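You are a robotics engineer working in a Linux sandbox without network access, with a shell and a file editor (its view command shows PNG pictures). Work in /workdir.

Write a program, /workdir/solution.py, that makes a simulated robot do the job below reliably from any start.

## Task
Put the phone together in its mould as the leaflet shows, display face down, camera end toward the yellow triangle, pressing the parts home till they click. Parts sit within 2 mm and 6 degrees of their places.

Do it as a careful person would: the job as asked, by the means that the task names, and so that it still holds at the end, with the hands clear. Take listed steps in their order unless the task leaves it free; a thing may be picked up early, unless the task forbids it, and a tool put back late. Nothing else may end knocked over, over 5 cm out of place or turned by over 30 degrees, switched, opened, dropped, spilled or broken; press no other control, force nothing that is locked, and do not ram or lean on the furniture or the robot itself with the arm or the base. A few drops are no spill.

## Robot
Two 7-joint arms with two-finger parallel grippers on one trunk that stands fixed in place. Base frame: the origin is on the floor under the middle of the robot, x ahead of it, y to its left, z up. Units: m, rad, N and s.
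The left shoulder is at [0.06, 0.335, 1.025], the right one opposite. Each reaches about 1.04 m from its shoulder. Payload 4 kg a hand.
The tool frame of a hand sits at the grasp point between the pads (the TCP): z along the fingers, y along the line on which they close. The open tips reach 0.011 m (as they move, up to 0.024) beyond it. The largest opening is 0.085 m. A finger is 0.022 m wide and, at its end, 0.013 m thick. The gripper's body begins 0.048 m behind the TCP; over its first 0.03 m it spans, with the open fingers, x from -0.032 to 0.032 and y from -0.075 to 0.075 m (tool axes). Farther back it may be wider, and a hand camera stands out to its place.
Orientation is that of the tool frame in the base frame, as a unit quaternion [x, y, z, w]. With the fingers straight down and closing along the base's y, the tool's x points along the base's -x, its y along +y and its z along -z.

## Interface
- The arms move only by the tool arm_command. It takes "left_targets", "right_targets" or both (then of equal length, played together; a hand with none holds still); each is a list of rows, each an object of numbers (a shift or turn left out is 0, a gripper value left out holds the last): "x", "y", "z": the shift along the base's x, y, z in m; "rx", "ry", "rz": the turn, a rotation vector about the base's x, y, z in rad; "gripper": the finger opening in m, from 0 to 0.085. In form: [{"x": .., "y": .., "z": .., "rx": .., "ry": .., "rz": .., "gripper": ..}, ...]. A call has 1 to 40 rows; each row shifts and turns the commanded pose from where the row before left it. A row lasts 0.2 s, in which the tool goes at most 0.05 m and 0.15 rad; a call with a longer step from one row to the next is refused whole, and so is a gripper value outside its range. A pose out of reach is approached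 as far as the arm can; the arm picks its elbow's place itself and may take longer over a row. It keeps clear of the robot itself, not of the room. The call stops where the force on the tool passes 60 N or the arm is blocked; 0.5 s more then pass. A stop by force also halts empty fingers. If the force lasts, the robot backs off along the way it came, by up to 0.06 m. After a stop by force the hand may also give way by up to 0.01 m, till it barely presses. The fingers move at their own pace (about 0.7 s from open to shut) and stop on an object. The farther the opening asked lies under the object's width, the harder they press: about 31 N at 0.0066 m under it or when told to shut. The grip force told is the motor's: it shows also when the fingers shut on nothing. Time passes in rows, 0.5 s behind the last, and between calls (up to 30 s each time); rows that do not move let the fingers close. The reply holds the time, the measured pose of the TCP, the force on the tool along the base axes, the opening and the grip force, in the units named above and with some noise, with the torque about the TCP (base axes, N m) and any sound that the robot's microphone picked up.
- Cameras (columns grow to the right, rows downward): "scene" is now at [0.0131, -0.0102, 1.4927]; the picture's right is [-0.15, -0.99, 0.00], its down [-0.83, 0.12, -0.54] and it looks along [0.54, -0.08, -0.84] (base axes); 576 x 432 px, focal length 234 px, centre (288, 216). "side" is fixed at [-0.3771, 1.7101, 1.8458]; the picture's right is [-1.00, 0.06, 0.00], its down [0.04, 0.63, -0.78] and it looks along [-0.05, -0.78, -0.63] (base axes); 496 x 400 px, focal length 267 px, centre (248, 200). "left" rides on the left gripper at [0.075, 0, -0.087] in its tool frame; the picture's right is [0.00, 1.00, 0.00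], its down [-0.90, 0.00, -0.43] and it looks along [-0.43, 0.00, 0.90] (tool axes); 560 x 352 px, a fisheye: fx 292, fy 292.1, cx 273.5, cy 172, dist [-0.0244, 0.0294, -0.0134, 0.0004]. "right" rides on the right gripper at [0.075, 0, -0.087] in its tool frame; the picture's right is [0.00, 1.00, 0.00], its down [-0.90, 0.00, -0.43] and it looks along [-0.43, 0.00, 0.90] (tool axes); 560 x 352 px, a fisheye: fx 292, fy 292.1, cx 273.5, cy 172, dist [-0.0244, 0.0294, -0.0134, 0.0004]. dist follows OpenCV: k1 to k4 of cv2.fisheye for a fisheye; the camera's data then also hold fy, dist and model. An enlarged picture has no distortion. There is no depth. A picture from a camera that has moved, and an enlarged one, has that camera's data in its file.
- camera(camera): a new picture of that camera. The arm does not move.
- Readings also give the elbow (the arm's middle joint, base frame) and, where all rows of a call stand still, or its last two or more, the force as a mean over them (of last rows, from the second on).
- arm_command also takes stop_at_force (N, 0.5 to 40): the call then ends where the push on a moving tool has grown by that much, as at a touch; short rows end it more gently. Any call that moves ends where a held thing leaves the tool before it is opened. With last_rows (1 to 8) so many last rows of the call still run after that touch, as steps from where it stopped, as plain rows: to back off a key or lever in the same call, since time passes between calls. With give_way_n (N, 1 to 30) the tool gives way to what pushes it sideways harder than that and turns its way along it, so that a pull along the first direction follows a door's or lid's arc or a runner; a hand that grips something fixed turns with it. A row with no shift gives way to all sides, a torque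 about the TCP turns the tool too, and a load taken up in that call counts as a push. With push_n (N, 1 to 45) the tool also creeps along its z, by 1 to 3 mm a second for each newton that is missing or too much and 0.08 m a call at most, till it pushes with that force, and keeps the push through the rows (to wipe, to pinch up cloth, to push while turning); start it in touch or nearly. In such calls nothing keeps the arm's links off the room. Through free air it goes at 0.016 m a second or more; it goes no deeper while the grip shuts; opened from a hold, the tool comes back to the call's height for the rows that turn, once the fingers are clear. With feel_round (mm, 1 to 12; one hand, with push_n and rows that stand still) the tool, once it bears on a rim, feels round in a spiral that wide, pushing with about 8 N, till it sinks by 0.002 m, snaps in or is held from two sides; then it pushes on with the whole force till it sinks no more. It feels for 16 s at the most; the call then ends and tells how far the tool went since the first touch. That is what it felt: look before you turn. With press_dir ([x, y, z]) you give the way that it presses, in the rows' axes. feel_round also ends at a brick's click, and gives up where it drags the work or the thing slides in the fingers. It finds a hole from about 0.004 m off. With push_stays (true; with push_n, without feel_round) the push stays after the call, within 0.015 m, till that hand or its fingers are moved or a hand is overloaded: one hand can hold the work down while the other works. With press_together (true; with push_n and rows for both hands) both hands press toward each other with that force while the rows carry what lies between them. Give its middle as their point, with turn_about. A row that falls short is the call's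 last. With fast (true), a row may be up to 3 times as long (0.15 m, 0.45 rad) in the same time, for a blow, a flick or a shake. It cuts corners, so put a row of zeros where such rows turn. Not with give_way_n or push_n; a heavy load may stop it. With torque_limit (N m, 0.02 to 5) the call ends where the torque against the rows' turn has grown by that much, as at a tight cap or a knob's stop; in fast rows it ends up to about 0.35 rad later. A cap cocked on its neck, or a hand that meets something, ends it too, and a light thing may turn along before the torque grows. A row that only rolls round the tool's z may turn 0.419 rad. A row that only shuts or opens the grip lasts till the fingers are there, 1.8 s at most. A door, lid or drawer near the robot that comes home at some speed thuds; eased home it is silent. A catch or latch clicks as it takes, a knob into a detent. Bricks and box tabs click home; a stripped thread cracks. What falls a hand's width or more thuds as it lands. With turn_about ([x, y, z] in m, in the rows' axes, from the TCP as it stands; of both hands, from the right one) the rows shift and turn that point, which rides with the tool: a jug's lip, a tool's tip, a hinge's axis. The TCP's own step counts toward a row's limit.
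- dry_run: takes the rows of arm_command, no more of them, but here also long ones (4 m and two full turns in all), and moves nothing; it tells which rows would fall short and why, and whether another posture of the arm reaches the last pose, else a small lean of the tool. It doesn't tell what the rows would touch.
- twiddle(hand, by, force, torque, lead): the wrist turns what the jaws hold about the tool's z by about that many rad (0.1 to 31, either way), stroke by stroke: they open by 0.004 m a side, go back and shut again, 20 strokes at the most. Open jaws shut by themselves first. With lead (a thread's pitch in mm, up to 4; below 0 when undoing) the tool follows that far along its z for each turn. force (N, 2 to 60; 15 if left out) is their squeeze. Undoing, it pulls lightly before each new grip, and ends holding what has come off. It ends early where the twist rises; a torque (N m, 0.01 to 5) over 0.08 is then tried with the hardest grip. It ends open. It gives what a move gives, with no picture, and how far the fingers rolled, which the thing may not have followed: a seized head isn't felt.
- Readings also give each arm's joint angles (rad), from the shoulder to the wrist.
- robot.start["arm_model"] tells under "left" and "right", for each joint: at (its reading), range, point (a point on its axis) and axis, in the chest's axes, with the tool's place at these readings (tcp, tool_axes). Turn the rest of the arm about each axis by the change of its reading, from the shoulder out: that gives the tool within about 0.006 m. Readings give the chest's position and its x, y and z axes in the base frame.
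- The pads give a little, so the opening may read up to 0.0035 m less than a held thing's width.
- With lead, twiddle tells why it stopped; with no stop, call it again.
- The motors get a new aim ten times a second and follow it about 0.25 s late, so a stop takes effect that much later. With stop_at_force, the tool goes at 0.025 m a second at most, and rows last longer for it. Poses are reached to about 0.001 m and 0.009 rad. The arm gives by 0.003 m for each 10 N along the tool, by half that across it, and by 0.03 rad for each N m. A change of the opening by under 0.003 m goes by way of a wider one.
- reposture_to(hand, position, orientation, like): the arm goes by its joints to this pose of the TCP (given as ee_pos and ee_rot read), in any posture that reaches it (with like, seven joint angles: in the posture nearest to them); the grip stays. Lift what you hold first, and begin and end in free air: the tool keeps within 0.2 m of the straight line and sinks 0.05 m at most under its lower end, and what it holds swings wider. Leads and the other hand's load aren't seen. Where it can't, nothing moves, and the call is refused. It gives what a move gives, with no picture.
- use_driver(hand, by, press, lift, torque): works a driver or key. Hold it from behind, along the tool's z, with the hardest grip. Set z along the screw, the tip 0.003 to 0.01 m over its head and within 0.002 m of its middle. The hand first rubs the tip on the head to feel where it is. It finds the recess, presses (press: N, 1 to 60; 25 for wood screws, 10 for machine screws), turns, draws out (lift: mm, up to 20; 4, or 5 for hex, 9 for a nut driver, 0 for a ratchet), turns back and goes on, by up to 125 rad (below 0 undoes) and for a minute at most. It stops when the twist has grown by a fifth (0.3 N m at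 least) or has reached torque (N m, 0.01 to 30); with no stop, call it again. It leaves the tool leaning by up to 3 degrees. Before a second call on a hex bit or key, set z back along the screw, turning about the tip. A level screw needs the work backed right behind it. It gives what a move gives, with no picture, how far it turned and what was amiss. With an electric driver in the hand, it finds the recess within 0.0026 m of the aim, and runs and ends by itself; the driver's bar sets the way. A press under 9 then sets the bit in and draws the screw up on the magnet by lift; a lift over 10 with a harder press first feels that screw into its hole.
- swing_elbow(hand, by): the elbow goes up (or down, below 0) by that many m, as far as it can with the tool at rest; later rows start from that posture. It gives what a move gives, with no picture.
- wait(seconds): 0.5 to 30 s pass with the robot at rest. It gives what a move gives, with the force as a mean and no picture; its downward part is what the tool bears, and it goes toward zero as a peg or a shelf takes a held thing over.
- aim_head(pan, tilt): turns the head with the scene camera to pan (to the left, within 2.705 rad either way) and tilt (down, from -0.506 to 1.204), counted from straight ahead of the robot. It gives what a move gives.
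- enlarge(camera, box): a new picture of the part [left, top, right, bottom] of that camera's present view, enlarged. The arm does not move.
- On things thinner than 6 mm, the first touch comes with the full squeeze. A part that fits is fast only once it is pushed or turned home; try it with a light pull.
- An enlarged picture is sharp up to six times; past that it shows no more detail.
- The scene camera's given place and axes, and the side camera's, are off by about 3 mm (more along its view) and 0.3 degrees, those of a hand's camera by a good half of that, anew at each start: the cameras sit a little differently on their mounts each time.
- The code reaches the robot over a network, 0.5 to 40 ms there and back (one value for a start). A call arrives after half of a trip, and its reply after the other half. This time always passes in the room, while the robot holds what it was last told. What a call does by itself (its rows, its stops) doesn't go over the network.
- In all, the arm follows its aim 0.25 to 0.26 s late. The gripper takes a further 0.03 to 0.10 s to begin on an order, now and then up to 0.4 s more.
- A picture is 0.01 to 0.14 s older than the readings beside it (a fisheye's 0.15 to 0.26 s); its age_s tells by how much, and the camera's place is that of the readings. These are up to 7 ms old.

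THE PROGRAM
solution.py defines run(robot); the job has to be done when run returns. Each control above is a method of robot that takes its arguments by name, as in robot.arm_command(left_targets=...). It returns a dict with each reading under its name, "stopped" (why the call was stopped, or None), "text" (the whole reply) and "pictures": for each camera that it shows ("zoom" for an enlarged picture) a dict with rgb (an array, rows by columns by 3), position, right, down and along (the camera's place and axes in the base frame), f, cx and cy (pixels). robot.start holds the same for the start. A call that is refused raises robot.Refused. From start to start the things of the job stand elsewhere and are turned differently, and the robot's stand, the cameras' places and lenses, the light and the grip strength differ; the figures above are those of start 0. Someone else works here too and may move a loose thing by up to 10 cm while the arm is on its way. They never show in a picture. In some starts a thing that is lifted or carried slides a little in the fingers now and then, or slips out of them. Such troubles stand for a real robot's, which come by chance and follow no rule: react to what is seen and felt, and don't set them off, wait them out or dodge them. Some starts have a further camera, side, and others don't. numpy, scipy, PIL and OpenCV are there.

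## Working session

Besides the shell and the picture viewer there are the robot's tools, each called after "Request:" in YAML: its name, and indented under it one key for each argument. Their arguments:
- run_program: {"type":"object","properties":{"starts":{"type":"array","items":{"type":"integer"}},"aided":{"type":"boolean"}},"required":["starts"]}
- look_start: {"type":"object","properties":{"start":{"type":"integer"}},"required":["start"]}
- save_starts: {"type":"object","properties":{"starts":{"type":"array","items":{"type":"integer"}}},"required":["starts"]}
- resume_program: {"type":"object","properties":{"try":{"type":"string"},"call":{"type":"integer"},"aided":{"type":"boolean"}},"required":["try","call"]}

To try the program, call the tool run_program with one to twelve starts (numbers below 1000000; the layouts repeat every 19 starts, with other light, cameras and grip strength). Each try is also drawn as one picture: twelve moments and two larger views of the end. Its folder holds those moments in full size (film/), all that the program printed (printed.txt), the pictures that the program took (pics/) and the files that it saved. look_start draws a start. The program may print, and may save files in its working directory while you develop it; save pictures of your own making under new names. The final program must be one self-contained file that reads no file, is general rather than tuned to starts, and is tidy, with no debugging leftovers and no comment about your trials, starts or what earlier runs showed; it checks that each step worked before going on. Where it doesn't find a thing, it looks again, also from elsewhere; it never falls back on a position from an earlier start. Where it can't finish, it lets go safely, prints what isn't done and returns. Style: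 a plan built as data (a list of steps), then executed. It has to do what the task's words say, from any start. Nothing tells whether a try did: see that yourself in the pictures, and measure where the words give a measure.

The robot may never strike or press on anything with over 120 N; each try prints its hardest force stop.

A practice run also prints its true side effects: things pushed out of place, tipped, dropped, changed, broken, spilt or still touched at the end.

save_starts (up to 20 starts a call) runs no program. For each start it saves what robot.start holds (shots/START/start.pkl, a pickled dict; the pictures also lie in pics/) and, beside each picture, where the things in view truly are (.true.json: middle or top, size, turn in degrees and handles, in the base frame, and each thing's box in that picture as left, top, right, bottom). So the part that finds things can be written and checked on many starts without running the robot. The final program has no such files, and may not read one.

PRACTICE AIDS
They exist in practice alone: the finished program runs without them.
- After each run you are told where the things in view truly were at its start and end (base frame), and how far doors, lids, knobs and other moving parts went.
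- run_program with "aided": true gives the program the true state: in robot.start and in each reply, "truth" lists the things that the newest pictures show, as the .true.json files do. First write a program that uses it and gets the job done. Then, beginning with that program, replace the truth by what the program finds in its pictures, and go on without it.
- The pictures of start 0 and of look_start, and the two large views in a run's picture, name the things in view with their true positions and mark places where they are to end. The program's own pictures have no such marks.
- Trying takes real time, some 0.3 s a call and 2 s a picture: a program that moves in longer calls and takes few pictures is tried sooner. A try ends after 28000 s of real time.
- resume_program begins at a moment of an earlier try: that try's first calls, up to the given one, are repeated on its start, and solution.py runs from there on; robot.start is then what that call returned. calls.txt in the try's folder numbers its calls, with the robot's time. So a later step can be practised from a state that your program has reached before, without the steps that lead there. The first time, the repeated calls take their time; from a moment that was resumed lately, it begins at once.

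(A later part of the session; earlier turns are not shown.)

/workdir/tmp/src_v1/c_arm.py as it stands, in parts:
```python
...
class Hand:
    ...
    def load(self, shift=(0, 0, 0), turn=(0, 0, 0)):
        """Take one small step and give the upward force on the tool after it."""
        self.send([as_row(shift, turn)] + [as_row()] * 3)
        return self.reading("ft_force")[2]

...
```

```bash
cd /workdir && cat src/d_job.py; cat src/dev.py
```

```text
# ------------------------------------------------------------------ the plan

# A grip or a press names a place on the part (x, y) and whether the fingers close along its x or its y.
# A grip adds the height of the fingertips over the part's underside and the width between the pads.
Grip = namedtuple("Grip", "along x y tip width")
Press = namedtuple("Press", "along x y")
Step = namedtuple("Step", "part host seat symmetry grip presses")

PLAN = [
    Step("display", "mould", (0, 0, 0), 1, Grip("x", 0, 0, -2, 60), []),
    Step("middle frame", "display", (0, 0, 2.5), 1, Grip("x", 0, 0, -1.7, 60), [Press("x", 0, -7)]),
    Step("selfie camera", "middle frame", (14.5, 56, 3.5), 4, Grip("x", 0, 0, 0.9, 10), [Press("x", 0, 0)]),
    Step("earpiece", "middle frame", (0, 56, 3.5), 2, Grip("y", -3, 0, 1.2, 10), [Press("y", -3, 0)]),
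    Step("main board", "middle frame", (0, 36.75, 3.5), 1, Grip("x", 0, -1, -2, 54), [Press("y", 2, 0)]),
    Step("wide camera", "main board", (-4.9, 38.9, 4.3), 4, Grip("x", 0, 0, 0.4, 9.8), [Press("y", 0, 0)]),
    Step("main camera", "main board", (-18.8, 38.9, 4.3), 4, Grip("y", -3.2, 0, 0.9, 12.8), [Press("y", -3, 0)]),
    Step("board cover", "main board", (15.1, 40.2, 5.8), 1, Grip("y", 0.5, 0, -0.2, 16.4), [Press("y", 0.5, 0)]),
    Step("vibration motor", "middle frame", (22.3, -44, 3.5), 0, Grip("x", 0, 0, 1, 9.2), [Press("x", 0, 0)]),
    Step("charging board", "middle frame", (7.2, -50.1, 3.5), 1, Grip("x", 0, -10.5, 1, 8.8), [Press("x", 0, -5)]),
    Step("loudspeaker", "middle frame", (-12.2, -50.1, 3.5), 1, Grip("y", 0, 0, 1.7, 21.4), [Press("y", 0, 0)]),
    Step("port cover", "charging board", (7.2, -54.4, 4.3), 2, Grip("y", 1.5, 0, 1.4, 13), [Press("x", 0, 0)]),
    Step("battery", "middle frame", (0, -7.4, 3.5), 1, Grip("x", 0, 0, 1.5, 44), [Press("x", 0, 0)]),
    Step("link cable", "middle frame", (9.85, -7.5, 5.3), 1, Grip("x", 0, 0, 0.7, 11),
         [Press("x", 0, 0), Press("y", 0, 30), Press("y", 0, -30)]),
    Step("back", "middle frame", (0, 0, 3.5), 1, Grip("x", 0, 0, 2, 60), [Press("x", 0, 0), Press("x", 0, 20), Press("x", 0, -30)]),
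    Step("lens cover", "back", (-12.35, 38.9, 10.4), 1, Grip("y", 0, 0, -0.2, 18), [Press("y", 0, 0)]),
]
SEATS = {"mould": (0, 0, 0), **{step.part: step.seat for step in PLAN}}

BENCH = 758      # rough height of the mould's bed, to aim the first looks
STAND = -5       # the parts' stands, over the bed
CLEAR = 24       # the fingertips cross the bench this high over the bed
SQUEEZE = 5      # the fingers are sent this far inside a part's width
GIVE = 0.02      # how far the pads sink into what they touch, for each newton
PUSH = 40        # the most that a part is pressed with, N


# ------------------------------------------------------------------ the work


def highest(shape, footprint):
    """The top of what a shape has under a convex footprint."""
    footprint = cv2.convexHull(np.float32(footprint[:, :2]))
    return max((p.high for p in shape if cv2.intersectConvexConvex(np.float32(p.outline), footprint)[0] > 0.05), default=-np.inf)


def locate(view, shape, guess, span, turn, ground=MAT):
    """Find a level shape near a guess in one view. Gives how well its colours match, and the fit of its edges."""
    score, frame = candidates(view, shape, guess[:3, 3], span, yaw_range(shape, yaw_of(guess), turn), ground)[0]
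    frame = sweep(view, shape, frame, (1.6, 1.6, 0, 0, 0, 1.4))
    return score, refine([view], shape, frame, (2, 2, 0, 0, 0, 2))


def triangulate(views, frames, shape):
    """Lift or lower the poses that two views found on one level till they meet. Gives the pose and the gap left."""
    tops = [carry(frame, (0, 0, height_of(shape) / 2)) for frame in frames]
    slopes = [(top - view.camera[:3, 3]) / (top - view.camera[:3, 3])[2] for top, view in zip(tops, views)]
    apart = slopes[0] - slopes[1]
    lift = (tops[1] - tops[0])[:2] @ apart[:2] / (apart @ apart)
    return pose(*slopes[1] * lift) @ frames[1], np.linalg.norm((tops[1] - tops[0] - lift * apart)[:2])


def aimed(point, heading, lean, distance):
    """The tool's pose from which its camera looks at a point, leaning that far from the vertical."""
    camera = pose(*point, heading) @ DOWNWARD @ rigid(turn=(0, -lean, 0)) @ pose(z=-distance, yaw=np.pi / 2)
    return camera @ inverse(MOUNT)


class Work:
    """What is known of the bench, and the things that the hands do on it."""

    def __init__(self, robot):
        self.robot = robot
        self.hands = [Hand(robot, "left"), Hand(robot, "right")]
        self.hand = self.hands[0]
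        self.moulds, self.overviews, self.grains = {}, [], {}
        self.built, self.play = ["mould"], {"mould": np.eye(4)}

    @property
    def mould(self):
        return self.moulds[self.hand.name]

    @property
    def level(self):
        return self.mould[2, 3] + CLEAR

    def use(self, hand):
        if hand is not self.hand:
            self.hand.park()
            self.hand = hand

    def scene(self, origin=(0, 0, 0), without=None):
        """The mould with what is built so far, counted from a place in it."""
        return [p for name in self.built if name != without for p in moved(SHAPES[name], *np.subtract(SEATS[name], origin))]

    def seat_of(self, step):
        """Where a part belongs, given how the part that takes it lies."""
        return self.mould @ self.play[step.host] @ pose(*step.seat)

    def fingers_at(self, place, frame, z, opening):
        turn = self.hand.side * np.pi / 2 * (place.along == "y")
        return upright(frame @ pose(place.x, place.y, z, turn), opening)

    # finding the mould

    def prepare(self):
        for hand in self.hands:
            hand.park()
            hand.unwind()
        for guess in self.mould_guesses():
            try:
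                for hand in self.hands:
                    self.use(hand)
                    guess = self.moulds[hand.name] = self.measure_mould(guess)
                    self.overviews += self.survey([carry(guess, (-145 * hand.side, y, STAND)) for y in (-45, 85)])
                return
            except Trouble as trouble:
                print("mould:", trouble)
        raise Trouble("the mould was not found")

    def mould_guesses(self):
        shape = SHAPES["mould"]
        for pan in (0, 0.4, -0.4):
            self.robot.aim_head(pan=pan, tilt=0.94)
            rows, columns = self.robot.start["pictures"]["scene"]["rgb"].shape[:2]
            box = [int(size * share) for share in (0.34, 0.66) for size in (columns, rows)]
            picture = self.robot.enlarge(camera="scene", box=box)["pictures"]["zoom"]
            view = View(picture, camera_pose(picture))
            middle = view.camera[:3, 3] + view.camera[:3, 2] * (BENCH - view.camera[2, 3]) / view.camera[2, 2]
            for _, guess in candidates(view, shape, middle, 260, yaw_range(shape, -np.pi / 2, 0.7), WOOD, 2):
                yield guess

    def measure_mould(self, guess):
        """Touch the bed for its height, then fit the mould and the camera's seat on the hand to several views."""
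        hand, shape, views, fits = self.hand, SHAPES["mould"], [], []
        for heading, lean, y, distance in ((0, 0.45, 0, 215), (0, 0.8, 10, 215), (0, 0.55, 50, 150), (1, 0.55, 50, 150), (1, 0.75, -30, 215),
                                           (1, 0.3, 0, 260), (1.6, 0.55, 0, 180)):
            hand.travel(aimed(carry(guess, (0, y, 0)), yaw_of(guess) + heading * hand.side * np.pi / 2, lean, distance), guess[2, 3] + 30, 85)
            views.append(hand.look(carry(guess, outline(-40, 40, -75, 95) @ np.eye(2, 3))))
            if not fits:
                guess = self.touch_bed(locate(views[0], shape, guess, 30, 0.12, WOOD)[1])
            fits.append(locate(views[-1], shape, guess, 15, 0.06, WOOD)[1])
            guess = fits[0].pose
        corners, mount = bounds(shape) * 0.6, MOUNT

        def apply(numbers):
            return shaken(mount, numbers[:6], 150), shaken(guess, (*numbers[6:8], 0, 0, 0, numbers[8]), 70)

        def seen_at(numbers):
            seat, mould = apply(numbers)
            return [inverse(view.tool @ seat) @ mould for view in views]

        def misses(numbers):
            return np.concatenate([(view.pixels(carry(seen, corners)) - view.project(corners, fit.pose)).ravel() * fit.support
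                                   for view, fit, seen in zip(views, fits, seen_at(numbers))] + [numbers[:6]])

        mount, guess = apply(least_squares(misses, np.zeros(9), loss="soft_l1", f_scale=2).x)
        for reaches in ((2, 1.5, 1), (1, 0.7, 0.5, 0.4)):
            for view in views:
                view.camera = view.tool @ mount
            numbers, support = align(views, [visible_edges(view, shape, guess) for view in views], seen_at,
                                     (1.5, 1.5, 1.5, 0.6, 0.6, 0.6, 5, 5, 5), reaches)
            mount, guess = apply(numbers)
        if support < 0.55:
            raise Trouble("its edges do not fit the pictures")
        hand.mount = mount
        return guess

    def touch_bed(self, fit):
        if fit.support < 0.35:
            raise Trouble("it is not where it seemed to be")
        hand = self.hand
        hand.travel(upright(raised(fit.pose, 20), 0), fit.pose[2, 3] + 30, 0)
        if hand.feel(upright(raised(fit.pose, -12), 0), 1, 3):
            raise Trouble("its bed was not felt")
        heights = []
        for force in (4, 6, 8):
            hand.bear(force, 3, 1.1)
            hand.rest()
            heights.append(hand.tips[2] + GIVE * hand.push)
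        return raised(fit.pose, np.mean(heights) - fit.pose[2, 3])

    # finding a part

    def survey(self, points):
        """Overviews of the bench round these points."""
        overviews = []
        for point in points:
            self.hand.travel(aimed(point, yaw_of(self.mould), 0.45, 270), self.level + 40, 85)
            overviews.append((self.hand, point, self.hand.look(point + outline(-105, 105, -105, 105) @ np.eye(2, 3))))
        return overviews

    def guesses(self, step):
        """Where a part may lie, likeliest first, as (hand, pose, colour of the ground)."""
        shape = SHAPES[step.part]
        found = [(score, hand, frame) for hand, point, view in self.overviews
                 for score, frame in candidates(view, shape, point, 110, yaw_range(shape, yaw_of(self.mould), 0.25), MAT, 2)]
        for score, hand, frame in sorted(found, key=lambda entry: -entry[0])[:2]:
            yield hand, frame, MAT

    def inspect(self, step, guess, ground):
        """Measure a part from the side and then from just above it."""
        hand, shape, grip = self.hand, SHAPES[step.part], step.grip
        views, frames, opening = [], [], grip.width + 12
        for aside in (1, 0):
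            above = self.fingers_at(grip, guess, self.level - guess[2, 3], opening)
            inward = np.sign(carry(inverse(above), self.mould[:3, 3])[1])
            hand.travel(above @ pose(-45 * aside, 55 * aside * inward, -20 * aside), self.level, opening)
            views.append(hand.look(carry(guess, bounds(shape) + np.sign(bounds(shape)) * (12, 12, 0))))
            score, fit = locate(views[-1], shape, guess, 16, 0.15, ground)
            if score < 0.4:
                raise Trouble("it is not where it was seen")
            guess = fit.pose
            frames.append(guess)
        frame, gap = triangulate(views, frames, shape)
        if abs(frame[2, 3] - self.mould[2, 3] - STAND) < 2:
            frame = raised(frame, self.mould[2, 3] + STAND - frame[2, 3])
            fit = refine(views[1:], shape, frames[1] if abs(frames[1][2, 3] - frame[2, 3]) < 0.5 else frame, (2, 2, 0, 0, 0, 2))
        else:
            fit = refine(views, shape, frame, (2, 2, 2, 0.3, 0.3, 2))
        if gap > 2 or fit.support < 0.5:
            raise Trouble("its edges do not fit the pictures")
        return self.oriented(step, fit.pose)

    def oriented(self, step, frame):
        """Of the poses in which a part looks the same, take the one most in line with the kit."""
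        grain = self.grains.setdefault(self.hand.name, yaw_of(frame))
        turn = yaw_of(frame) - grain
        return frame @ pose(yaw=(wrap(turn, 2 * np.pi / step.symmetry) if step.symmetry else 0) - turn)

    def find(self, step):
        for hand, guess, ground in self.guesses(step):
            self.use(hand)
            try:
                return self.inspect(step, self.oriented(step, guess) if not step.symmetry else guess, ground)
            except Trouble as trouble:
                print(f"{step.part}: {trouble}")
        raise Trouble("it was not found")

    # moving a part

    def pick(self, step, frame):
        """Take a part and lift it. Gives its pose in the tool's frame."""
        hand, grip = self.hand, step.grip
        target = self.fingers_at(grip, frame, grip.tip, grip.width)
        hand.move(raised(target, self.level - frame[2, 3] - grip.tip), grip.width + 5)
        if not hand.feel(raised(target, 1), 4):
            raise Trouble("the fingers met something on the way down")
        for attempt in range(3):
            if hand.settle(target, 0.4, 0.012) > 0.5:
                raise Trouble("the fingers met something on the way down")
            before = hand.tool
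            hand.grip(grip.width - SQUEEZE)
            if abs(hand.tool[2, 3] - before[2, 3]) < 0.45 or attempt == 2:
                break
            hand.grip(grip.width + 5)
        held = inverse(hand.tool) @ frame
        if abs(hand.opening - grip.width) > 1.4:
            raise Trouble("the fingers did not close on it")
        held[1, 3] -= carry(held, (grip.x * (grip.along == "y"), grip.y * (grip.along == "x"), 0))[1]
        hand.move(raised(hand.tool, 4), stride=2)
        hand.move(raised(hand.tool, self.level - hand.tips[2]), stride=8)
        return self.in_hand(step, held)[0]

    def in_hand(self, step, held, around=()):
        """Look at the held part. Gives its pose in the tool's frame, and the view."""
        hand, shape = self.hand, SHAPES[step.part]
        view = hand.look(carry(hand.tool @ held, bounds(shape) + np.sign(bounds(shape)) * (16, 16, 0)))
        spans = (0.4, 4) if step.grip.along == "x" else (4, 0.4)
        frame = sweep(view, shape, view.tool @ held, (*spans, 0, 0, 0, 0.7 * bool(step.symmetry)), around)
        fit = refine([view], shape, frame, (1, 1, 0.03, 0.03, 0.03, 0.5 * bool(step.symmetry)), around)
        if fit.support < 0.4:
            raise Trouble("it is not seen between the fingers")
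        return inverse(view.tool) @ fit.pose, view

    def register(self, step, view, frame):
        """Measure where a part's host lies in a view, leaving out the pixels that the part covers."""
        shape, seat, hidden = SHAPES[step.part], SEATS[step.host], view.hidden.copy()
        view.hide(bounds(shape) + np.sign(bounds(shape)) * (0.3, 0.3, 0), frame)
        around, start = self.scene(seat, step.host), self.mould @ self.play[step.host] @ pose(*seat)
        fit = refine([view], SHAPES[step.host], sweep(view, SHAPES[step.host], start, (1.2, 1.2, 0, 0, 0, 0), around),
                     (0.5, 0.5, 0, 0, 0, 0.3), around)
        view.hidden = hidden
        if fit.support > 0.45:
            self.play[step.host] = inverse(self.mould) @ fit.pose @ inverse(pose(*seat))

    def drop_of(self, step, held):
        """How high over its seat a part has to be let go, for the fingers to stay clear."""
        tool, width = pose(*step.seat) @ inverse(held), step.grip.width
        pads = [outline(-PAD_WIDTH / 2 - 0.3, PAD_WIDTH / 2 + 0.3, *sorted(sign * (width / 2 + np.array([-0.4, PAD_DEPTH + 1]))))
                for sign in (-1, 1)]
        floor = max(highest(self.scene(), carry(tool, at_height(pad, tip_reach(width)))) for pad in pads)
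        return max(floor + 0.5 - carry(tool, (0, 0, tip_reach(width)))[2], 0.5)

    def lay(self, step, held):
        """Carry the held part over its seat, line it up by sight, lower it and let go."""
        hand, twist, height = self.hand, max(0.2 / radius_of(SHAPES[step.part]), 0.003), 9

        def over():
            return raised(self.seat_of(step), height) @ inverse(held)

        hand.travel(over(), self.level, stride=25)
        for attempt in range(5):
            held, view = self.in_hand(step, held, self.scene(np.add(step.seat, (0, 0, height))))
            self.register(step, view, view.tool @ held)
            if attempt and np.abs(hand.miss(over())[0][:2]).max() < 0.25 + 0.04 * attempt:
                break
            height = self.drop_of(step, held)
            if not attempt:
                hand.move(raised(over(), 2), stride=4)
            hand.settle(over(), 0.18, twist)
        hand.grip(step.grip.width + 1.5)
        hand.move(raised(hand.tool, 9), stride=3)

    def examine(self, step, proud=0.0):
        """Look at a part that lies at its seat. Gives its pose there, counted from the seat."""
        hand, shape, around = self.hand, SHAPES[step.part], self.scene(step.seat)
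        opening = step.grip.width + 24
        hand.travel(self.fingers_at(step.grip, self.seat_of(step), height_of(shape) + 14, opening), self.mould[2, 3] + 14, opening)
        view = hand.look(carry(self.seat_of(step), bounds(shape) + np.sign(bounds(shape)) * (16, 16, 0)))
        turn = bool(step.symmetry)
        frame = sweep(view, shape, raised(self.seat_of(step), proud), (2.8, 2.8, 0, 0, 0, 1.4 * turn), around)
        self.register(step, view, frame)
        fit = refine([view], shape, frame, (1, 1, 0.02, 0.1, 0.1, turn), around)
        if fit.support < 0.4:
            raise Trouble("it does not lie at its seat")
        return inverse(self.seat_of(step)) @ fit.pose

    def touch(self, step, spot, lies):
        """Set the shut fingertips on a part. Gives the height at which they would be if it were home."""
        hand = self.hand
        closed = pose(spot.x, spot.y, 0, np.pi / 2 * (spot.along == "y"))
        top = highest(SHAPES[step.part], carry(closed, at_height(outline(-PAD_DEPTH, PAD_DEPTH, -PAD_WIDTH / 2, PAD_WIDTH / 2), 0)))
        target = self.fingers_at(spot, self.seat_of(step) @ pose(*lies[:2, 3]), top, 0)
        hand.move(raised(target, 12), 0)
        hand.grip(0)
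        hand.feel(raised(target, 3), 4)
        hand.settle(raised(target, 2.5), 0.5, 0.02)
        hand.bear(3.5, 5, 1.1)
        return self.seat_of(step)[2, 3] + top

    def install(self, step):
        self.lay(step, self.pick(step, self.find(step)))
        hand = self.hand
        lies = self.examine(step)
        for spot in step.presses:
            home = self.touch(step, spot, lies)
            print("PROUD", round(hand.tips[2] + GIVE * hand.push - home, 2))
            hand.bear(12, 4, 1.5)
            print("PROUD", round(hand.tips[2] + GIVE * hand.push - home, 2))
            hand.bear(PUSH, 4, 3)
            print("PROUD", round(hand.tips[2] + GIVE * hand.push - home, 2))
            hand.move(raised(hand.tool, 25), stride=6)
        if step.presses:
            lies = self.examine(step)
        self.play[step.part] = inverse(self.mould) @ self.seat_of(step) @ pose(*lies[:2, 3], 0, yaw_of(lies)) @ inverse(pose(*step.seat))
        self.built.append(step.part)


def run(robot):
    work = Work(robot)
    work.prepare()
    for step in PLAN:
        work.install(step)
    work.hand.park()


# ================= development hooks =================
import pickle, time, os, traceback
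np.set_printoptions(precision=2, suppress=True, linewidth=200)
TAIL = 14
DEV = dict(n=0, calls=0, step='', views=[], work=None, truth=None, curve=[])
def _overlay(v, shape, frame, around=(), size=420):
    im = np.ascontiguousarray(v.rgb[:, :, ::-1]).copy(); e = visible_edges(v, shape, frame, around)
    im[v.hidden > 0] = im[v.hidden > 0] * 0.8 + (0, 0, 30)
    k = size / im.shape[0]; im = cv2.resize(im, None, fx=k, fy=k, interpolation=cv2.INTER_AREA)
    if len(e.points):
        seen = inverse(v.camera) @ frame; px, n = edge_pixels(v, e, seen); f, nn, tr = match_edges(v, e, seen, 0.4)
        for p, q, n_, t, cc in zip(px, f, nn, tr, e.contrast):
            ok = abs((p - q) @ n_) < 0.3 and t > 0.15; u = (p + 0.5) * k - 0.5
            cv2.circle(im, (int(u[0] * 16), int(u[1] * 16)), 8, ((0, 255, 0) if cc.any() else (255, 255, 0)) if ok else (0, 0, 255), -1, cv2.LINE_AA, 4)
    return np.ascontiguousarray(im[::-1, ::-1][:size, :size])
_vinit = View.__init__
def _v(self, picture, camera, tool=None):
    _vinit(self, picture, camera, tool); self.rgb = picture['rgb']; self.call = DEV['calls']
    DEV['views'].append(dict(call=self.call, step=DEV['step'], f=self.f, cx=picture['cx'], cy=picture['cy'], camera=camera, tool=tool,
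                             w=DEV['work'].hand.opening, hand=DEV['work'].hand.name, fits=[]))
    self.meta = DEV['views'][-1]; cv2.imwrite(f'v{self.call:04d}.png', self.rgb[:, :, ::-1])
View.__init__ = _v
_refine = refine
def refine(views, shape, frame, slack, around=()):
    fit = _refine(views, shape, frame, slack, around)
    name = next((n for n, s in SHAPES.items() if s is shape), 'phone'); who = traceback.extract_stack()[-2].name
    views[-1].meta['fits'].append((who, name, frame, fit.pose, fit.support))
    im = _overlay(views[-1], shape, fit.pose, around); DEV['n'] += 1
    cv2.putText(im, f"{DEV['n']} c{views[-1].call} {who} {name} {fit.support:.2f}", (3, 14), 0, 0.5, (255, 255, 255), 1, cv2.LINE_AA)
    cv2.imwrite(f"ov{DEV['n']:03d}.jpg", im)
    w = DEV['work']; ref = w.moulds.get(w.hand.name, np.eye(4)); d = inverse(ref) @ fit.pose; m = inverse(frame) @ fit.pose
    print(f"    ov{DEV['n']} {who} {name} s={fit.support:.2f} at {d[:3,3]} deg {np.degrees(turn_of(d))} moved {m[:3,3]}")
    return fit
_locate = locate
def locate(*a, **k):
    r = _locate(*a, **k); print(f'      score {r[0]:.2f}'); return r
def _where(h):
    w = DEV['work']; ref = w.moulds.get(w.hand.name, np.eye(4))
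    return f"tips {carry(inverse(ref), h.tips)} w={h.opening:.1f} gf={h.reading('finger_force')} F={h.reading('ft_force')}"
def _wrap(cls, name, after):
    f = getattr(cls, name)
    def g(self, *a, **k):
        c = DEV['calls']; r = f(self, *a, **k); print(f"  [{DEV['calls']}] {name}({DEV['calls']-c}):", after(self, r, *a, **k)); return r
    setattr(cls, name, g)
Hand._settle = Hand.settle
_wrap(Hand, 'settle', lambda s, r, t, *a, **k: f'{r:.1f} miss {s.miss(t)[0]} {np.round(s.miss(t)[1]*1000)} ' + _where(s))
_wrap(Hand, 'bear', lambda s, r, *a, **k: f'clicks {s.clicks} ' + ' '.join(DEV['curve']) + (DEV['curve'].clear() or ' ') + _where(s))
_wrap(Hand, 'grip', lambda s, r, *a, **k: _where(s))
_wrap(Work, 'measure_mould', lambda s, r, *a: f'{r[:3,3]} {np.degrees(yaw_of(r)):.2f} mount {(inverse(MOUNT)@s.hand.mount)[:3,3]} {turn_of(inverse(MOUNT)@s.hand.mount)*1000}')
_wrap(Work, 'examine', lambda s, r, *a, **k: f'LIES {r[:3,3]} deg {np.degrees(turn_of(r))}')
_wrap(Work, 'drop_of', lambda s, r, *a: f'{r:.2f}')
class Spy:
    def __init__(s, r): s._r = r; s.start = r.start; s.Refused = r.Refused
    def __getattr__(s, n):
        f = getattr(s._r, n)
        def g(**k):
            DEV['calls'] += 1; r = f(**k)
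            if r.get('truth'): DEV['truth'] = r['truth']
            extra = [t[:110] for t in r['text'].split('\n') if t and not t.startswith(('time_s', 'left', 'right', 'chest', 'head '))]
            if extra and n != 'enlarge': print(f"  [{DEV['calls']}] {n}", extra)
            if n == 'arm_command' and traceback.extract_stack()[-3].name in ('bear', 'rub'):
                h = DEV['work'].hand; h.readings = r; DEV['curve'].append(f"{h.tips[2]-DEV['work'].moulds.get(h.name, pose(z=757.85))[2,3]:.1f}/{h.push:.0f}")
            return r
        return g
_init = Work.__init__
def _i(self, robot):
    DEV['work'] = self; _init(self, robot)
Work.__init__ = _i
_install = Work.install
def _dump(w):
    return dict(calls=DEV['calls'], moulds=w.moulds, grains=w.grains, play=w.play, hand=w.hand.name, mounts=[h.mount for h in w.hands],
                overviews=[(h.name, p, v.rgb, v.f, v.centre, v.camera, v.tool, v.hidden) for h, p, v in w.overviews])
def _inst(self, step):
    k = PLAN.index(step)
    if k < FIRST: self.built.append(step.part); self.play.setdefault(step.part, np.eye(4)); return
    if k > LAST: return
    DEV['step'] = step.part; t = time.time(); c = DEV['calls']
    print(f"== {k} {step.part} (call {DEV['calls']})"); pickle.dump(_dump(self), open(f'state{k}.pkl', 'wb'))
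    try: return _install(self, step)
    finally:
        print('  TRUTH', [(t['name'], t['centre'], t['yaw'], t['tilt'], t['foot_top_z']) for t in DEV['truth'] or [] if step.part in t['name']])
        print(f"== done {step.part} calls {DEV['calls']-c} real {time.time()-t:.0f}s"); pickle.dump(DEV['views'], open('views.pkl', 'wb'))
        pickle.dump(_dump(self), open(f'state{k+1}.pkl', 'wb'))
Work.install = _inst
if RESUME:
    def _prep(self):
        s = pickle.load(open(RESUME + f'/state{FIRST}.pkl', 'rb')); by = {h.name: h for h in self.hands}
        self.moulds, self.grains, self.play, self.hand = s['moulds'], s['grains'], s['play'], by[s['hand']]; DEV['calls'] = s['calls']
        for h, m in zip(self.hands, s['mounts']): h.mount = m
        for n, p, rgb, f, c, cam, tool, hid in s['overviews']:
            v = View(dict(rgb=rgb, f=f, cx=c[0], cy=c[1]), cam, tool); v.hidden = hid; self.overviews.append((by[n], p, v))
    Work.prepare = _prep
    _hinit = Hand.__init__
    def _hi(self, robot, name):
        if 'left' not in robot.start.get('pictures', {}) or 'right' not in robot.start['pictures']:
            robot.start['pictures'] = pickle.load(open('/workdir/shots/0/start.pkl', 'rb'))['pictures']
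        _hinit(self, robot, name)
    Hand.__init__ = _hi
_run = run
def run(robot):
    import sys, io
    out = sys.stdout; sys.stdout = open('log.txt', 'w', buffering=1)
    try: _run(Spy(robot))
    except Exception: traceback.print_exc(file=sys.stdout)
    finally:
        sys.stdout.close(); sys.stdout = out; pickle.dump(DEV['views'], open('views.pkl', 'wb'))
        L = open('log.txt').read().split('\n')
        print('\n'.join([l[:150] for l in L if l and not l.startswith((' ', '=='))][-TAIL:] + [l for l in L if l.startswith('==')][-1:]))
```

View /workdir/start0/pics/000_scene.png

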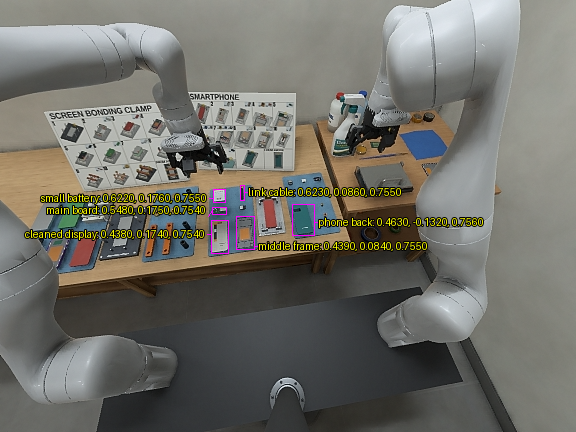

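```bash
cd /workdir && ls runs/021_start0 | head -30; cat runs/021_start0/log.txt | cut -c1-220; tail -12 runs/021_start0/calls.txt | cut -c1-400; cat tmp/e5.py; cat runs/023_start0/log.txt | cut -c1-200; cat tmp/lv.py; cat tmp/ov.py
```

```text
calls.txt
film
film.png
log.txt
ov001.jpg
ov002.jpg
ov003.jpg
ov004.jpg
pics
printed.txt
solution.py
state0.pkl
state1.pkl
v0089.png
v0094.png
v0098.png
v0118.png
views.pkl
== 0 display (call 89)
    ov1 locate display s=0.68 at [-189.55  -66.29   -5.  ] deg [-0.   -0.    0.61] moved [-0.29 -0.15 -0.  ]
      score 0.74
    ov2 locate display s=0.78 at [-189.52  -65.75   -5.  ] deg [-0.   -0.    0.58] moved [ 0.04 -0.26 -0.  ]
      score 0.88
    ov3 inspect display s=0.78 at [-189.52  -65.75   -5.  ] deg [-0.   -0.    0.58] moved [ 0. -0. -0.]
  [113] settle(13): 0.0 miss [-0.61  0.24  0.03] [ 4. -4. -3.] tips [-189.28  -65.13   -5.72] w=65.2 gf=0.1 F=[-0.3  0.3 -0.3]
  [114] grip(1): tips [-189.33  -66.04   -6.8 ] w=60.1 gf=17.5 F=[0.5 0.6 0. ]
    ov4 in_hand display s=0.76 at [-189.7   -66.84   25.79] deg [-0.    0.    0.56] moved [-0.09 -0.09 -0.01]
  [120] arm_command ['stopped in row 1 (left hand): the held thing left the tool; the commanded pose is now the measured one']
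  TRUTH [('cleaned display', [0.498, -0.024, 0.765], -87.0, 0, [0.763, 0.766])]
== done display calls 31 real 37s
Traceback (most recent call last):
  File "solution.py", line 1076, in run
    try: _run(Spy(robot))
         ~~~~^^^^^^^^^^^^
  File "solution.py", line 968, in run
    work.install(step)
    ~~~~~~~~~~~~^^^^^^
  File "solution.py", line 1052, in _inst
    try: return _install(self, step)
                ~~~~~~~~^^^^^^^^^^^^
  File "solution.py", line 947, in install
    self.lay(step, self.pick(step, self.find(step)))
    ~~~~~~~~^^^^^^^^^^^^^^^^^^^^^^^^^^^^^^^^^^^^^^^^
  File "solution.py", line 906, in lay
    hand.travel(over(), self.level, stride=25)
    ~~~~~~~~~~~^^^^^^^^^^^^^^^^^^^^^^^^^^^^^^^
  File "solution.py", line 542, in travel
    self.feel(target, 4)
    ~~~~~~~~~^^^^^^^^^^^
  File "solution.py", line 531, in feel
    return self.send(self.rows_to(target, stride), stop_at_force=force)
           ~~~~~~~~~^^^^^^^^^^^^^^^^^^^^^^^^^^^^^^^^^^^^^^^^^^^^^^^^^^^
  File "solution.py", line 506, in send
    raise Trouble("it slipped out of the fingers")
<run_path>.Trouble: it slipped out of the fingers
109 168.4 s arm_command
110 169.5 s arm_command
111 170.6 s arm_command
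112 171.8 s arm_command
113 172.9 s arm_command
114 173.8 s arm_command
115 174.7 s arm_command
116 176.1 s arm_command
117 177.1 s wait
118 177.1 s enlarge
119 179.6 s arm_command
120 180.3 s arm_command
TAIL=30
def _run(robot):
    w = Work(robot); w.prepare(); h = w.hand = w.hands[0]; step = PLAN[0]; sh = SHAPES['display']
    def rep(t): print(t, h.readings['time_s'], h.opening, h.reading('finger_force'), h.reading('ft_force'), h.tips, [l for l in h.readings['text'].split('\n') if l.startswith(('heard','stop'))])
    h.rest(); rep('start'); home = h.tool
    frame = w.mould @ pose(-189.7, -66.84, 25.79, np.radians(0.56)); held = inverse(h.tool) @ frame
    tgt = raised(w.mould, 25.79) @ inverse(held)
    for k in range(3):
        h.move(tgt, stride=25); rep('carried')
        for i in range(2): h.rest(); rep('rest')
        h.send([as_row()]); rep('zero')
        h.move(home, stride=25); rep('back')
start 176.8 60.199999999999996 18.0 [-0.9  0.4 -0.1] [438.06 173.68 781.23] []
carried 179.2 60.199999999999996 18.1 [ 0.1  0.4 -0.2] [506.21 -16.98 781.03] []
rest 180.3 60.199999999999996 18.1 [-0.3  0.2 -0.4] [506.28 -16.78 781.23] []
rest 181.3 60.199999999999996 17.9 [-1.2 -0.5 -0.6] [506.28 -16.78 781.23] []
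zero 182.0 60.199999999999996 17.7 [-0.1  0.5 -0.8] [506.28 -16.78 781.23] []
back 184.3 60.199999999999996 18.0 [ 1.1 -0.2 -0.7] [435.55 173.97 781.93] []
carried 186.8 60.199999999999996 18.3 [0.2 0.2 0.3] [506.7  -16.55 781.13] []
rest 187.8 60.199999999999996 18.1 [0.3 0.8 0.1] [506.7  -16.25 781.13] []
rest 188.8 60.199999999999996 17.7 [ 0.6  0.  -0.4] [506.7  -16.25 781.13] []
zero 189.6 60.199999999999996 17.8 [0.6 0.2 0.4] [506.7  -16.25 781.13] []
back 191.9 60.199999999999996 17.6 [-1.  -0.4  0.1] [439.26 175.08 780.93] []
carried 194.2 60.199999999999996 18.0 [ 0.3  0.3 -0.8] [505.74 -15.39 780.13] []
rest 195.3 60.199999999999996 18.0 [ 0.3 -0.1  0.3] [505.98 -14.69 780.43] []
rest 196.3 60.199999999999996 17.9 [-0.8  0.2  0.1] [505.98 -14.69 780.43] []
zero 197.0 60.199999999999996 18.3 [ 0.2  0.2 -0.2] [505.98 -14.69 780.43] []
back 199.3 60.199999999999996 17.5 [ 0.4  0.5 -0.9] [438.89 172.78 782.03] []
import sys,pickle,glob,time
exec(''.join(open(f'/workdir/src/{n}.py').read() for n in ('a_models','b_vision','c_arm','d_job')))
np.set_printoptions(precision=2,suppress=True,linewidth=200)
_t=open('/workdir/tmp/tv.py').read(); exec(_t[_t.index('def overlay'):_t.index('ALIAS')])
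def rundir(r): return glob.glob(f'/workdir/runs/{int(r):03d}_*')[0]
def views(r): return {m['call']:m for m in pickle.load(open(rundir(r)+'/views.pkl','rb'))}
def state(r,k): return pickle.load(open(rundir(r)+f'/state{k}.pkl','rb'))
def load(r,m,mount=None):
    rgb=cv2.imread(rundir(r)+f"/v{m['call']:04d}.png")[:,:,::-1]
    v=View(dict(rgb=rgb,f=m['f'],cx=m['cx'],cy=m['cy']),m['camera'] if mount is None else m['tool']@mount,m['tool']); v.rgb=rgb; v.meta=m
    if m['tool'] is not None:
        for sign,(hw,near,far,back) in itertools.product((-1,1),((11,0,8,0),(12,0,18,8),(20,14,60,16))):
            v.hide(list(itertools.product((-hw,hw),sign*(m['w']/2+np.array([near,far])),tip_reach(m['w'])-np.array([back,back+42]))),m['tool'])
    return v
def ortho(v,frame,z,box,ppm,grid=True,gain=1):
    xs=np.arange(box[0],box[1],1/ppm); ys=np.arange(box[3],box[2],-1/ppm)
    P=np.stack(np.broadcast_arrays(xs[None],ys[:,None],z),-1); px=v.project(P,frame).astype(np.float32)
    im=cv2.remap(np.ascontiguousarray(v.rgb[:,:,::-1]),px,None,cv2.INTER_CUBIC); im=np.clip(im*float(gain),0,255).astype(np.uint8)
    if grid:
        for x in range(int(np.ceil(box[0])),int(box[1])+1):
            u=int(round((x-box[0])*ppm)); cv2.line(im,(u,0),(u,10 if x%5==0 else 4),(0,255,255))
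            if x%5==0: cv2.putText(im,str(x),(u-8,22),0,0.4,(0,255,255))
        for y in range(int(np.ceil(box[2])),int(box[3])+1):
            u=int(round((box[3]-y)*ppm)); cv2.line(im,(0,u),(10 if y%5==0 else 4,u),(0,255,255))
            if y%5==0: cv2.putText(im,str(y),(12,u+4),0,0.4,(0,255,255))
    return im
import sys,cv2,glob,numpy as np
d=glob.glob(f'/workdir/runs/{int(sys.argv[1]):03d}_*')[0]; ids=[]
for a in sys.argv[2:]:
    ids+=list(range(int(a.split('-')[0]),int(a.split('-')[-1])+1))
ims=[cv2.imread(f'{d}/ov{i:03d}.jpg') for i in ids]; ims=[i for i in ims if i is not None]
n=min(4,len(ims))
while len(ims)%n: ims.append(ims[0]*0)
cv2.imwrite('/workdir/tmp/m.png',np.vstack([np.hstack(ims[i:i+n]) for i in range(0,len(ims),n)]))
```

```bash
cd /workdir && ls shots/0/pics; python3 - <<'E'
import json,glob,collections
c=collections.Counter()
for f in glob.glob('shots/*/pics/*.true.json'):
    d=json.load(open(f))
    for t in (d if isinstance(d,list) else d.get('things',[])): c[t['name']]+=1
print(c)
d=json.load(open('shots/0/pics/000_scene.true.json'))
print(json.dumps(d)[:2500])
E
cat runs/010_start0/printed.txt | tail -5; python3 -c "
import pickle;s=pickle.load(open('/workdir/shots/0/start.pkl','rb'));print(s.keys());print(s['text'][:1500])"
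```

```text
000_left.json
000_left.png
000_left.true.json
000_right.json
000_right.png
000_right.true.json
000_scene.json
000_scene.png
000_scene.true.json
000_side.json
000_side.png
000_side.true.json
Counter({'cleaned display': 76, 'earpiece': 76, 'selfie camera': 76, 'middle frame': 76, 'main board': 76, 'board cover': 76, 'small battery': 76, 'link cable': 76, 'phone back': 76, 'charging board': 76, 'main camera': 76, 'port cover': 76, 'lens cover': 76, 'loudspeaker': 72, 'wide camera': 68, 'vibration motor': 64, 'spacer sleeve': 16, 'large parts board': 4, 'small parts board': 4})
{"time_s": 0.0, "things": [{"name": "cleaned display", "centre": [0.438, 0.174, 0.754], "size": [0.06, 0.128, 0.002], "yaw": -89.0, "tilt": 0, "foot_top_z": [0.753, 0.755], "box": [211, 220, 228, 253]}, {"name": "earpiece", "centre": [0.421, -0.223, 0.755], "size": [0.015, 0.01, 0.004], "yaw": -89.0, "tilt": 0, "foot_top_z": [0.753, 0.757]}, {"name": "selfie camera", "centre": [0.469, -0.222, 0.755], "size": [0.01, 0.01, 0.005], "yaw": -89.0, "tilt": 0, "foot_top_z": [0.753, 0.758]}, {"name": "vibration motor", "centre": [0.517, -0.221, 0.755], "size": [0.009, 0.009, 0.004], "yaw": -89.0, "tilt": 0, "foot_top_z": [0.753, 0.757]}, {"name": "middle frame", "centre": [0.439, 0.084, 0.755], "size": [0.06, 0.128, 0.003], "yaw": -89.0, "tilt": 0, "foot_top_z": [0.753, 0.756], "box": [236, 216, 254, 249]}, {"name": "main board", "centre": [0.548, 0.175, 0.754], "size": [0.054, 0.025, 0.002], "yaw": -89.0, "tilt": 0, "foot_top_z": [0.753, 0.755], "box": [212, 207, 226, 214]}, {"name": "board cover", "centre": [0.549, 0.085, 0.754], "size": [0.023, 0.016, 0.003], "yaw": -89.0, "tilt": 0, "foot_top_z": [0.753, 0.756]}, {"name": "small battery", "centre": [0.622, 0.176, 0.755], "size": [0.044, 0.06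, 0.005], "yaw": -89.0, "tilt": 0, "foot_top_z": [0.753, 0.757], "box": [213, 189, 225, 202]}, {"name": "link cable", "centre": [0.623, 0.086, 0.755], "size": [0.011, 0.075, 0.003], "yaw": -89.0, "tilt": 0, "foot_top_z": [0.753, 0.756], "box": [240, 185, 244, 200]}, {"name": "phone back", "centre": [0.463, -0.132, 0.756], "size": [0.06, 0.128, 0.007], "yaw": -89.0, "tilt": 0, "foot_top_z": [0.753, 0.76], "box": [292, 204, 314, 235]}, {"name": "charging board", "centre": [0.583, -0.116, 0.755], "size": [0.017, 0.022, 0.004], "yaw": -89.0, "tilt": 0, "foot_top_z": [0.753, 0.757]}, {"name": "main camera", "centre": [0.584, -0.174, 0.755], "size": [0.013, 0.013, 0.005], "yaw": -89.0, "tilt": 0, "foot_top_z": [0.753, 0.758]}, {"name": "wide camera", "centre": [0.585, -0.232, 0.755], "size": [0.01, 0.01, 0.004], "yaw": -89.0, "tilt": 0, "foot_top_z": [0.753, 0.757]}, {"name": "loudspeaker", "centre": [0.647, -0.115, 0.755], "size": [0.018, 0.022, 0.005], "yaw": -89.0, "tilt": 0, "foot_top_z": [0.753, 0.758]}, {"name": "port cover", "centre": [0.648, -0.173, 0.755], "size": [0.016, 0.013, 0.004], "yaw": -89.0, "tilt": 0, "foot_top_z": [0.753, 0.757]}, {"name": "lens cover", "centre": [0.649, -0.231, 0.754], "size": [0.031, 0.018, 0.003], "yaw": -89.0, "tilt": 0, "foot_top_z": [0.7
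Traceback (most recent call last):
<run_path>.Trouble: the fingers did not close on it
== done main board calls 25 real 39s
dict_keys(['stopped', 'text', 'time_s', 'left_ee_pos', 'left_ee_rot', 'left_ft_force', 'left_torque', 'left_grip_width', 'left_finger_force', 'left_joint angles', 'left_elbow', 'right_ee_pos', 'right_ee_rot', 'right_ft_force', 'right_torque', 'right_grip_width', 'right_finger_force', 'right_joint angles', 'right_elbow', 'chest position', 'chest axes', 'head pan, tilt', 'pictures', 'arm_model'])
time_s: 0.0
left_ee_pos: [0.5191, 0.1606, 0.9939]
left_ee_rot: [0.0, 1.0, 0.0, 0.0]
left_ft_force: [0.0, 1.1, -0.8]
left_torque: [0.0, 0.02, 0.0]
left_grip_width: 0.0853
left_finger_force: 0.0
left_joint angles: [0.051, 0.52, -0.492, 1.401, 0.248, 1.281, 2.585]
left_elbow: [0.2668, 0.3265, 1.3912]
right_ee_pos: [0.5377, -0.3372, 0.9936]
right_ee_rot: [0.0, 1.0, 0.0, 0.001]
right_ft_force: [-0.7, 0.5, -0.1]
right_torque: [0.0, 0.01, 0.02]
right_grip_width: 0.0852
right_finger_force: 0.0
right_joint angles: [0.564, 0.562, 0.96, 1.482, -0.466, 1.339, -2.71]
right_elbow: [0.2587, -0.2127, 1.3775]
chest position: [0.0, 0.0001, 1.0249]
chest axes: [[1.0, -0.0002, 0.0], [0.0002, 1.0, 0.0], [0.0, 0.0, 1.0]]
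head pan, tilt: [-0.147, 0.998]
```

View /workdir/runs/021_start0/film.png

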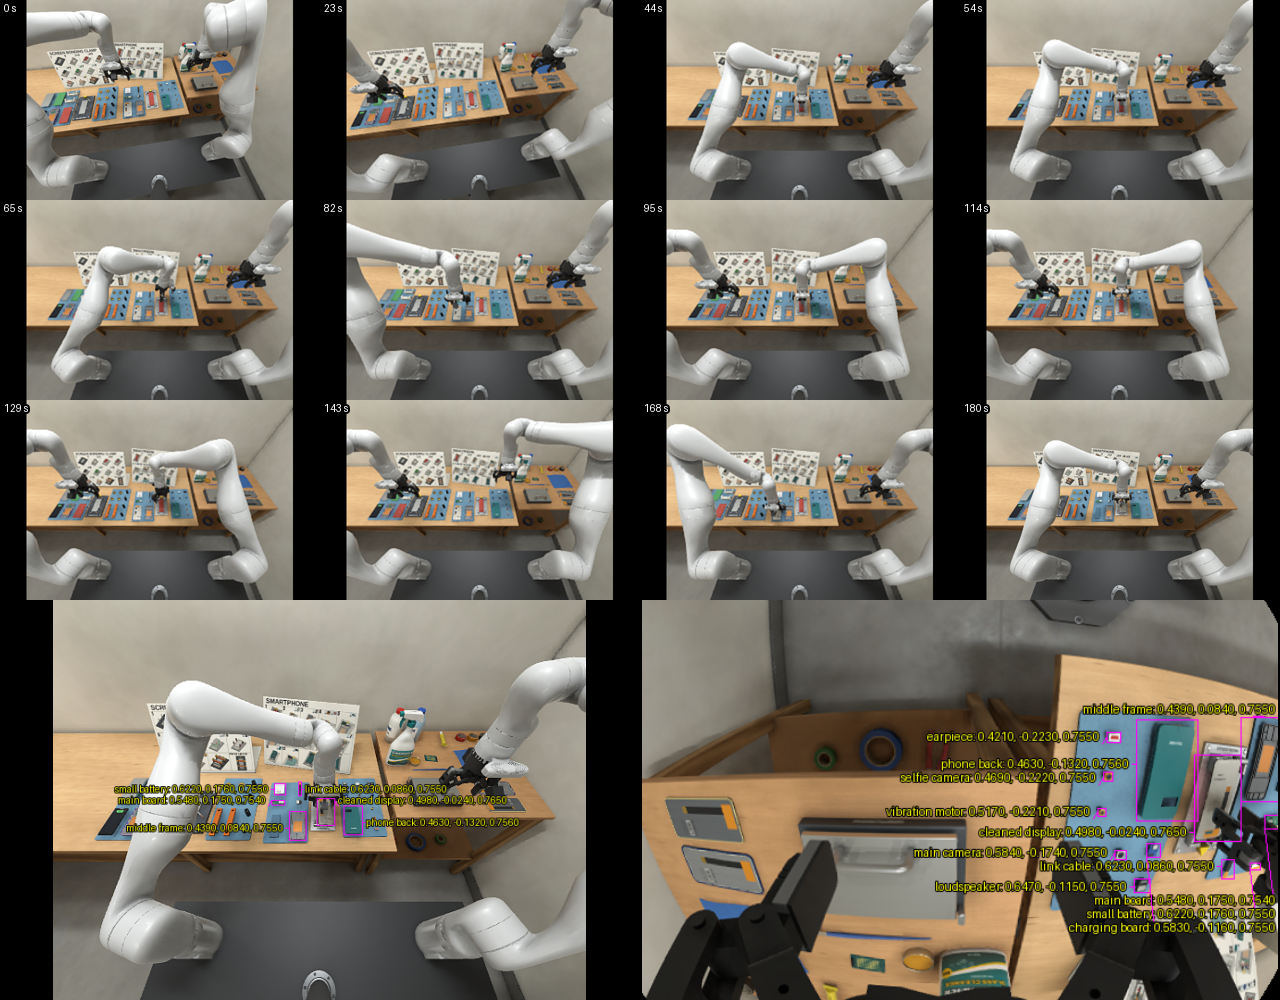

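```bash
cd /workdir && python3 - <<'E'
import json,glob,collections,os
for s in sorted(os.listdir('shots'),key=int):
    f=sorted(glob.glob(f'shots/{s}/pics/*.true.json'))
    d=json.load(open(f[0]))['things']; names={t['name']:t for t in d}
    miss=[n for n in ('loudspeaker','wide camera','vibration motor') if n not in names]
    extra=[(n,t['centre']) for n,t in names.items() if 'board' in n and 'parts' in n or 'sleeve' in n]
    print(s,len(f),miss,extra)
E
```

```text
0 4 [] []
1 4 [] []
2 4 ['loudspeaker', 'wide camera', 'vibration motor'] [('spacer sleeve', [0.541, 0.29, 0.762]), ('large parts board', [0.588, 0.153, 0.748])]
3 4 [] []
4 4 [] []
5 4 [] []
6 4 [] []
7 4 [] []
8 4 [] []
9 4 [] []
10 4 [] []
11 4 [] []
12 4 [] []
13 4 [] []
14 4 ['wide camera', 'vibration motor'] [('small parts board', [0.549, -0.107, 0.749]), ('spacer sleeve', [0.415, 0.34, 0.762])]
15 4 ['vibration motor'] [('spacer sleeve', [0.515, 0.24, 0.762])]
16 4 [] []
17 4 [] []
18 4 [] []
```

```bash
cd /workdir && python3 - <<'E'
import cv2,numpy as np,os
rows=[]
for s in (2,14,15):
    a=cv2.imread(f'shots/{s}/pics/000_scene.png'); r=cv2.imread(f'shots/{s}/pics/000_right.png')
    a=cv2.resize(a[130:290,160:400],(720,480),interpolation=cv2.INTER_CUBIC); r=cv2.resize(r,(764,480),interpolation=cv2.INTER_CUBIC)
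    rows.append(np.hstack([a,r]))
if os.path.exists('tmp/m.png'): os.remove('tmp/m.png')
cv2.imwrite('tmp/m.png',np.vstack(rows))
E
```

```text
(no output)
```

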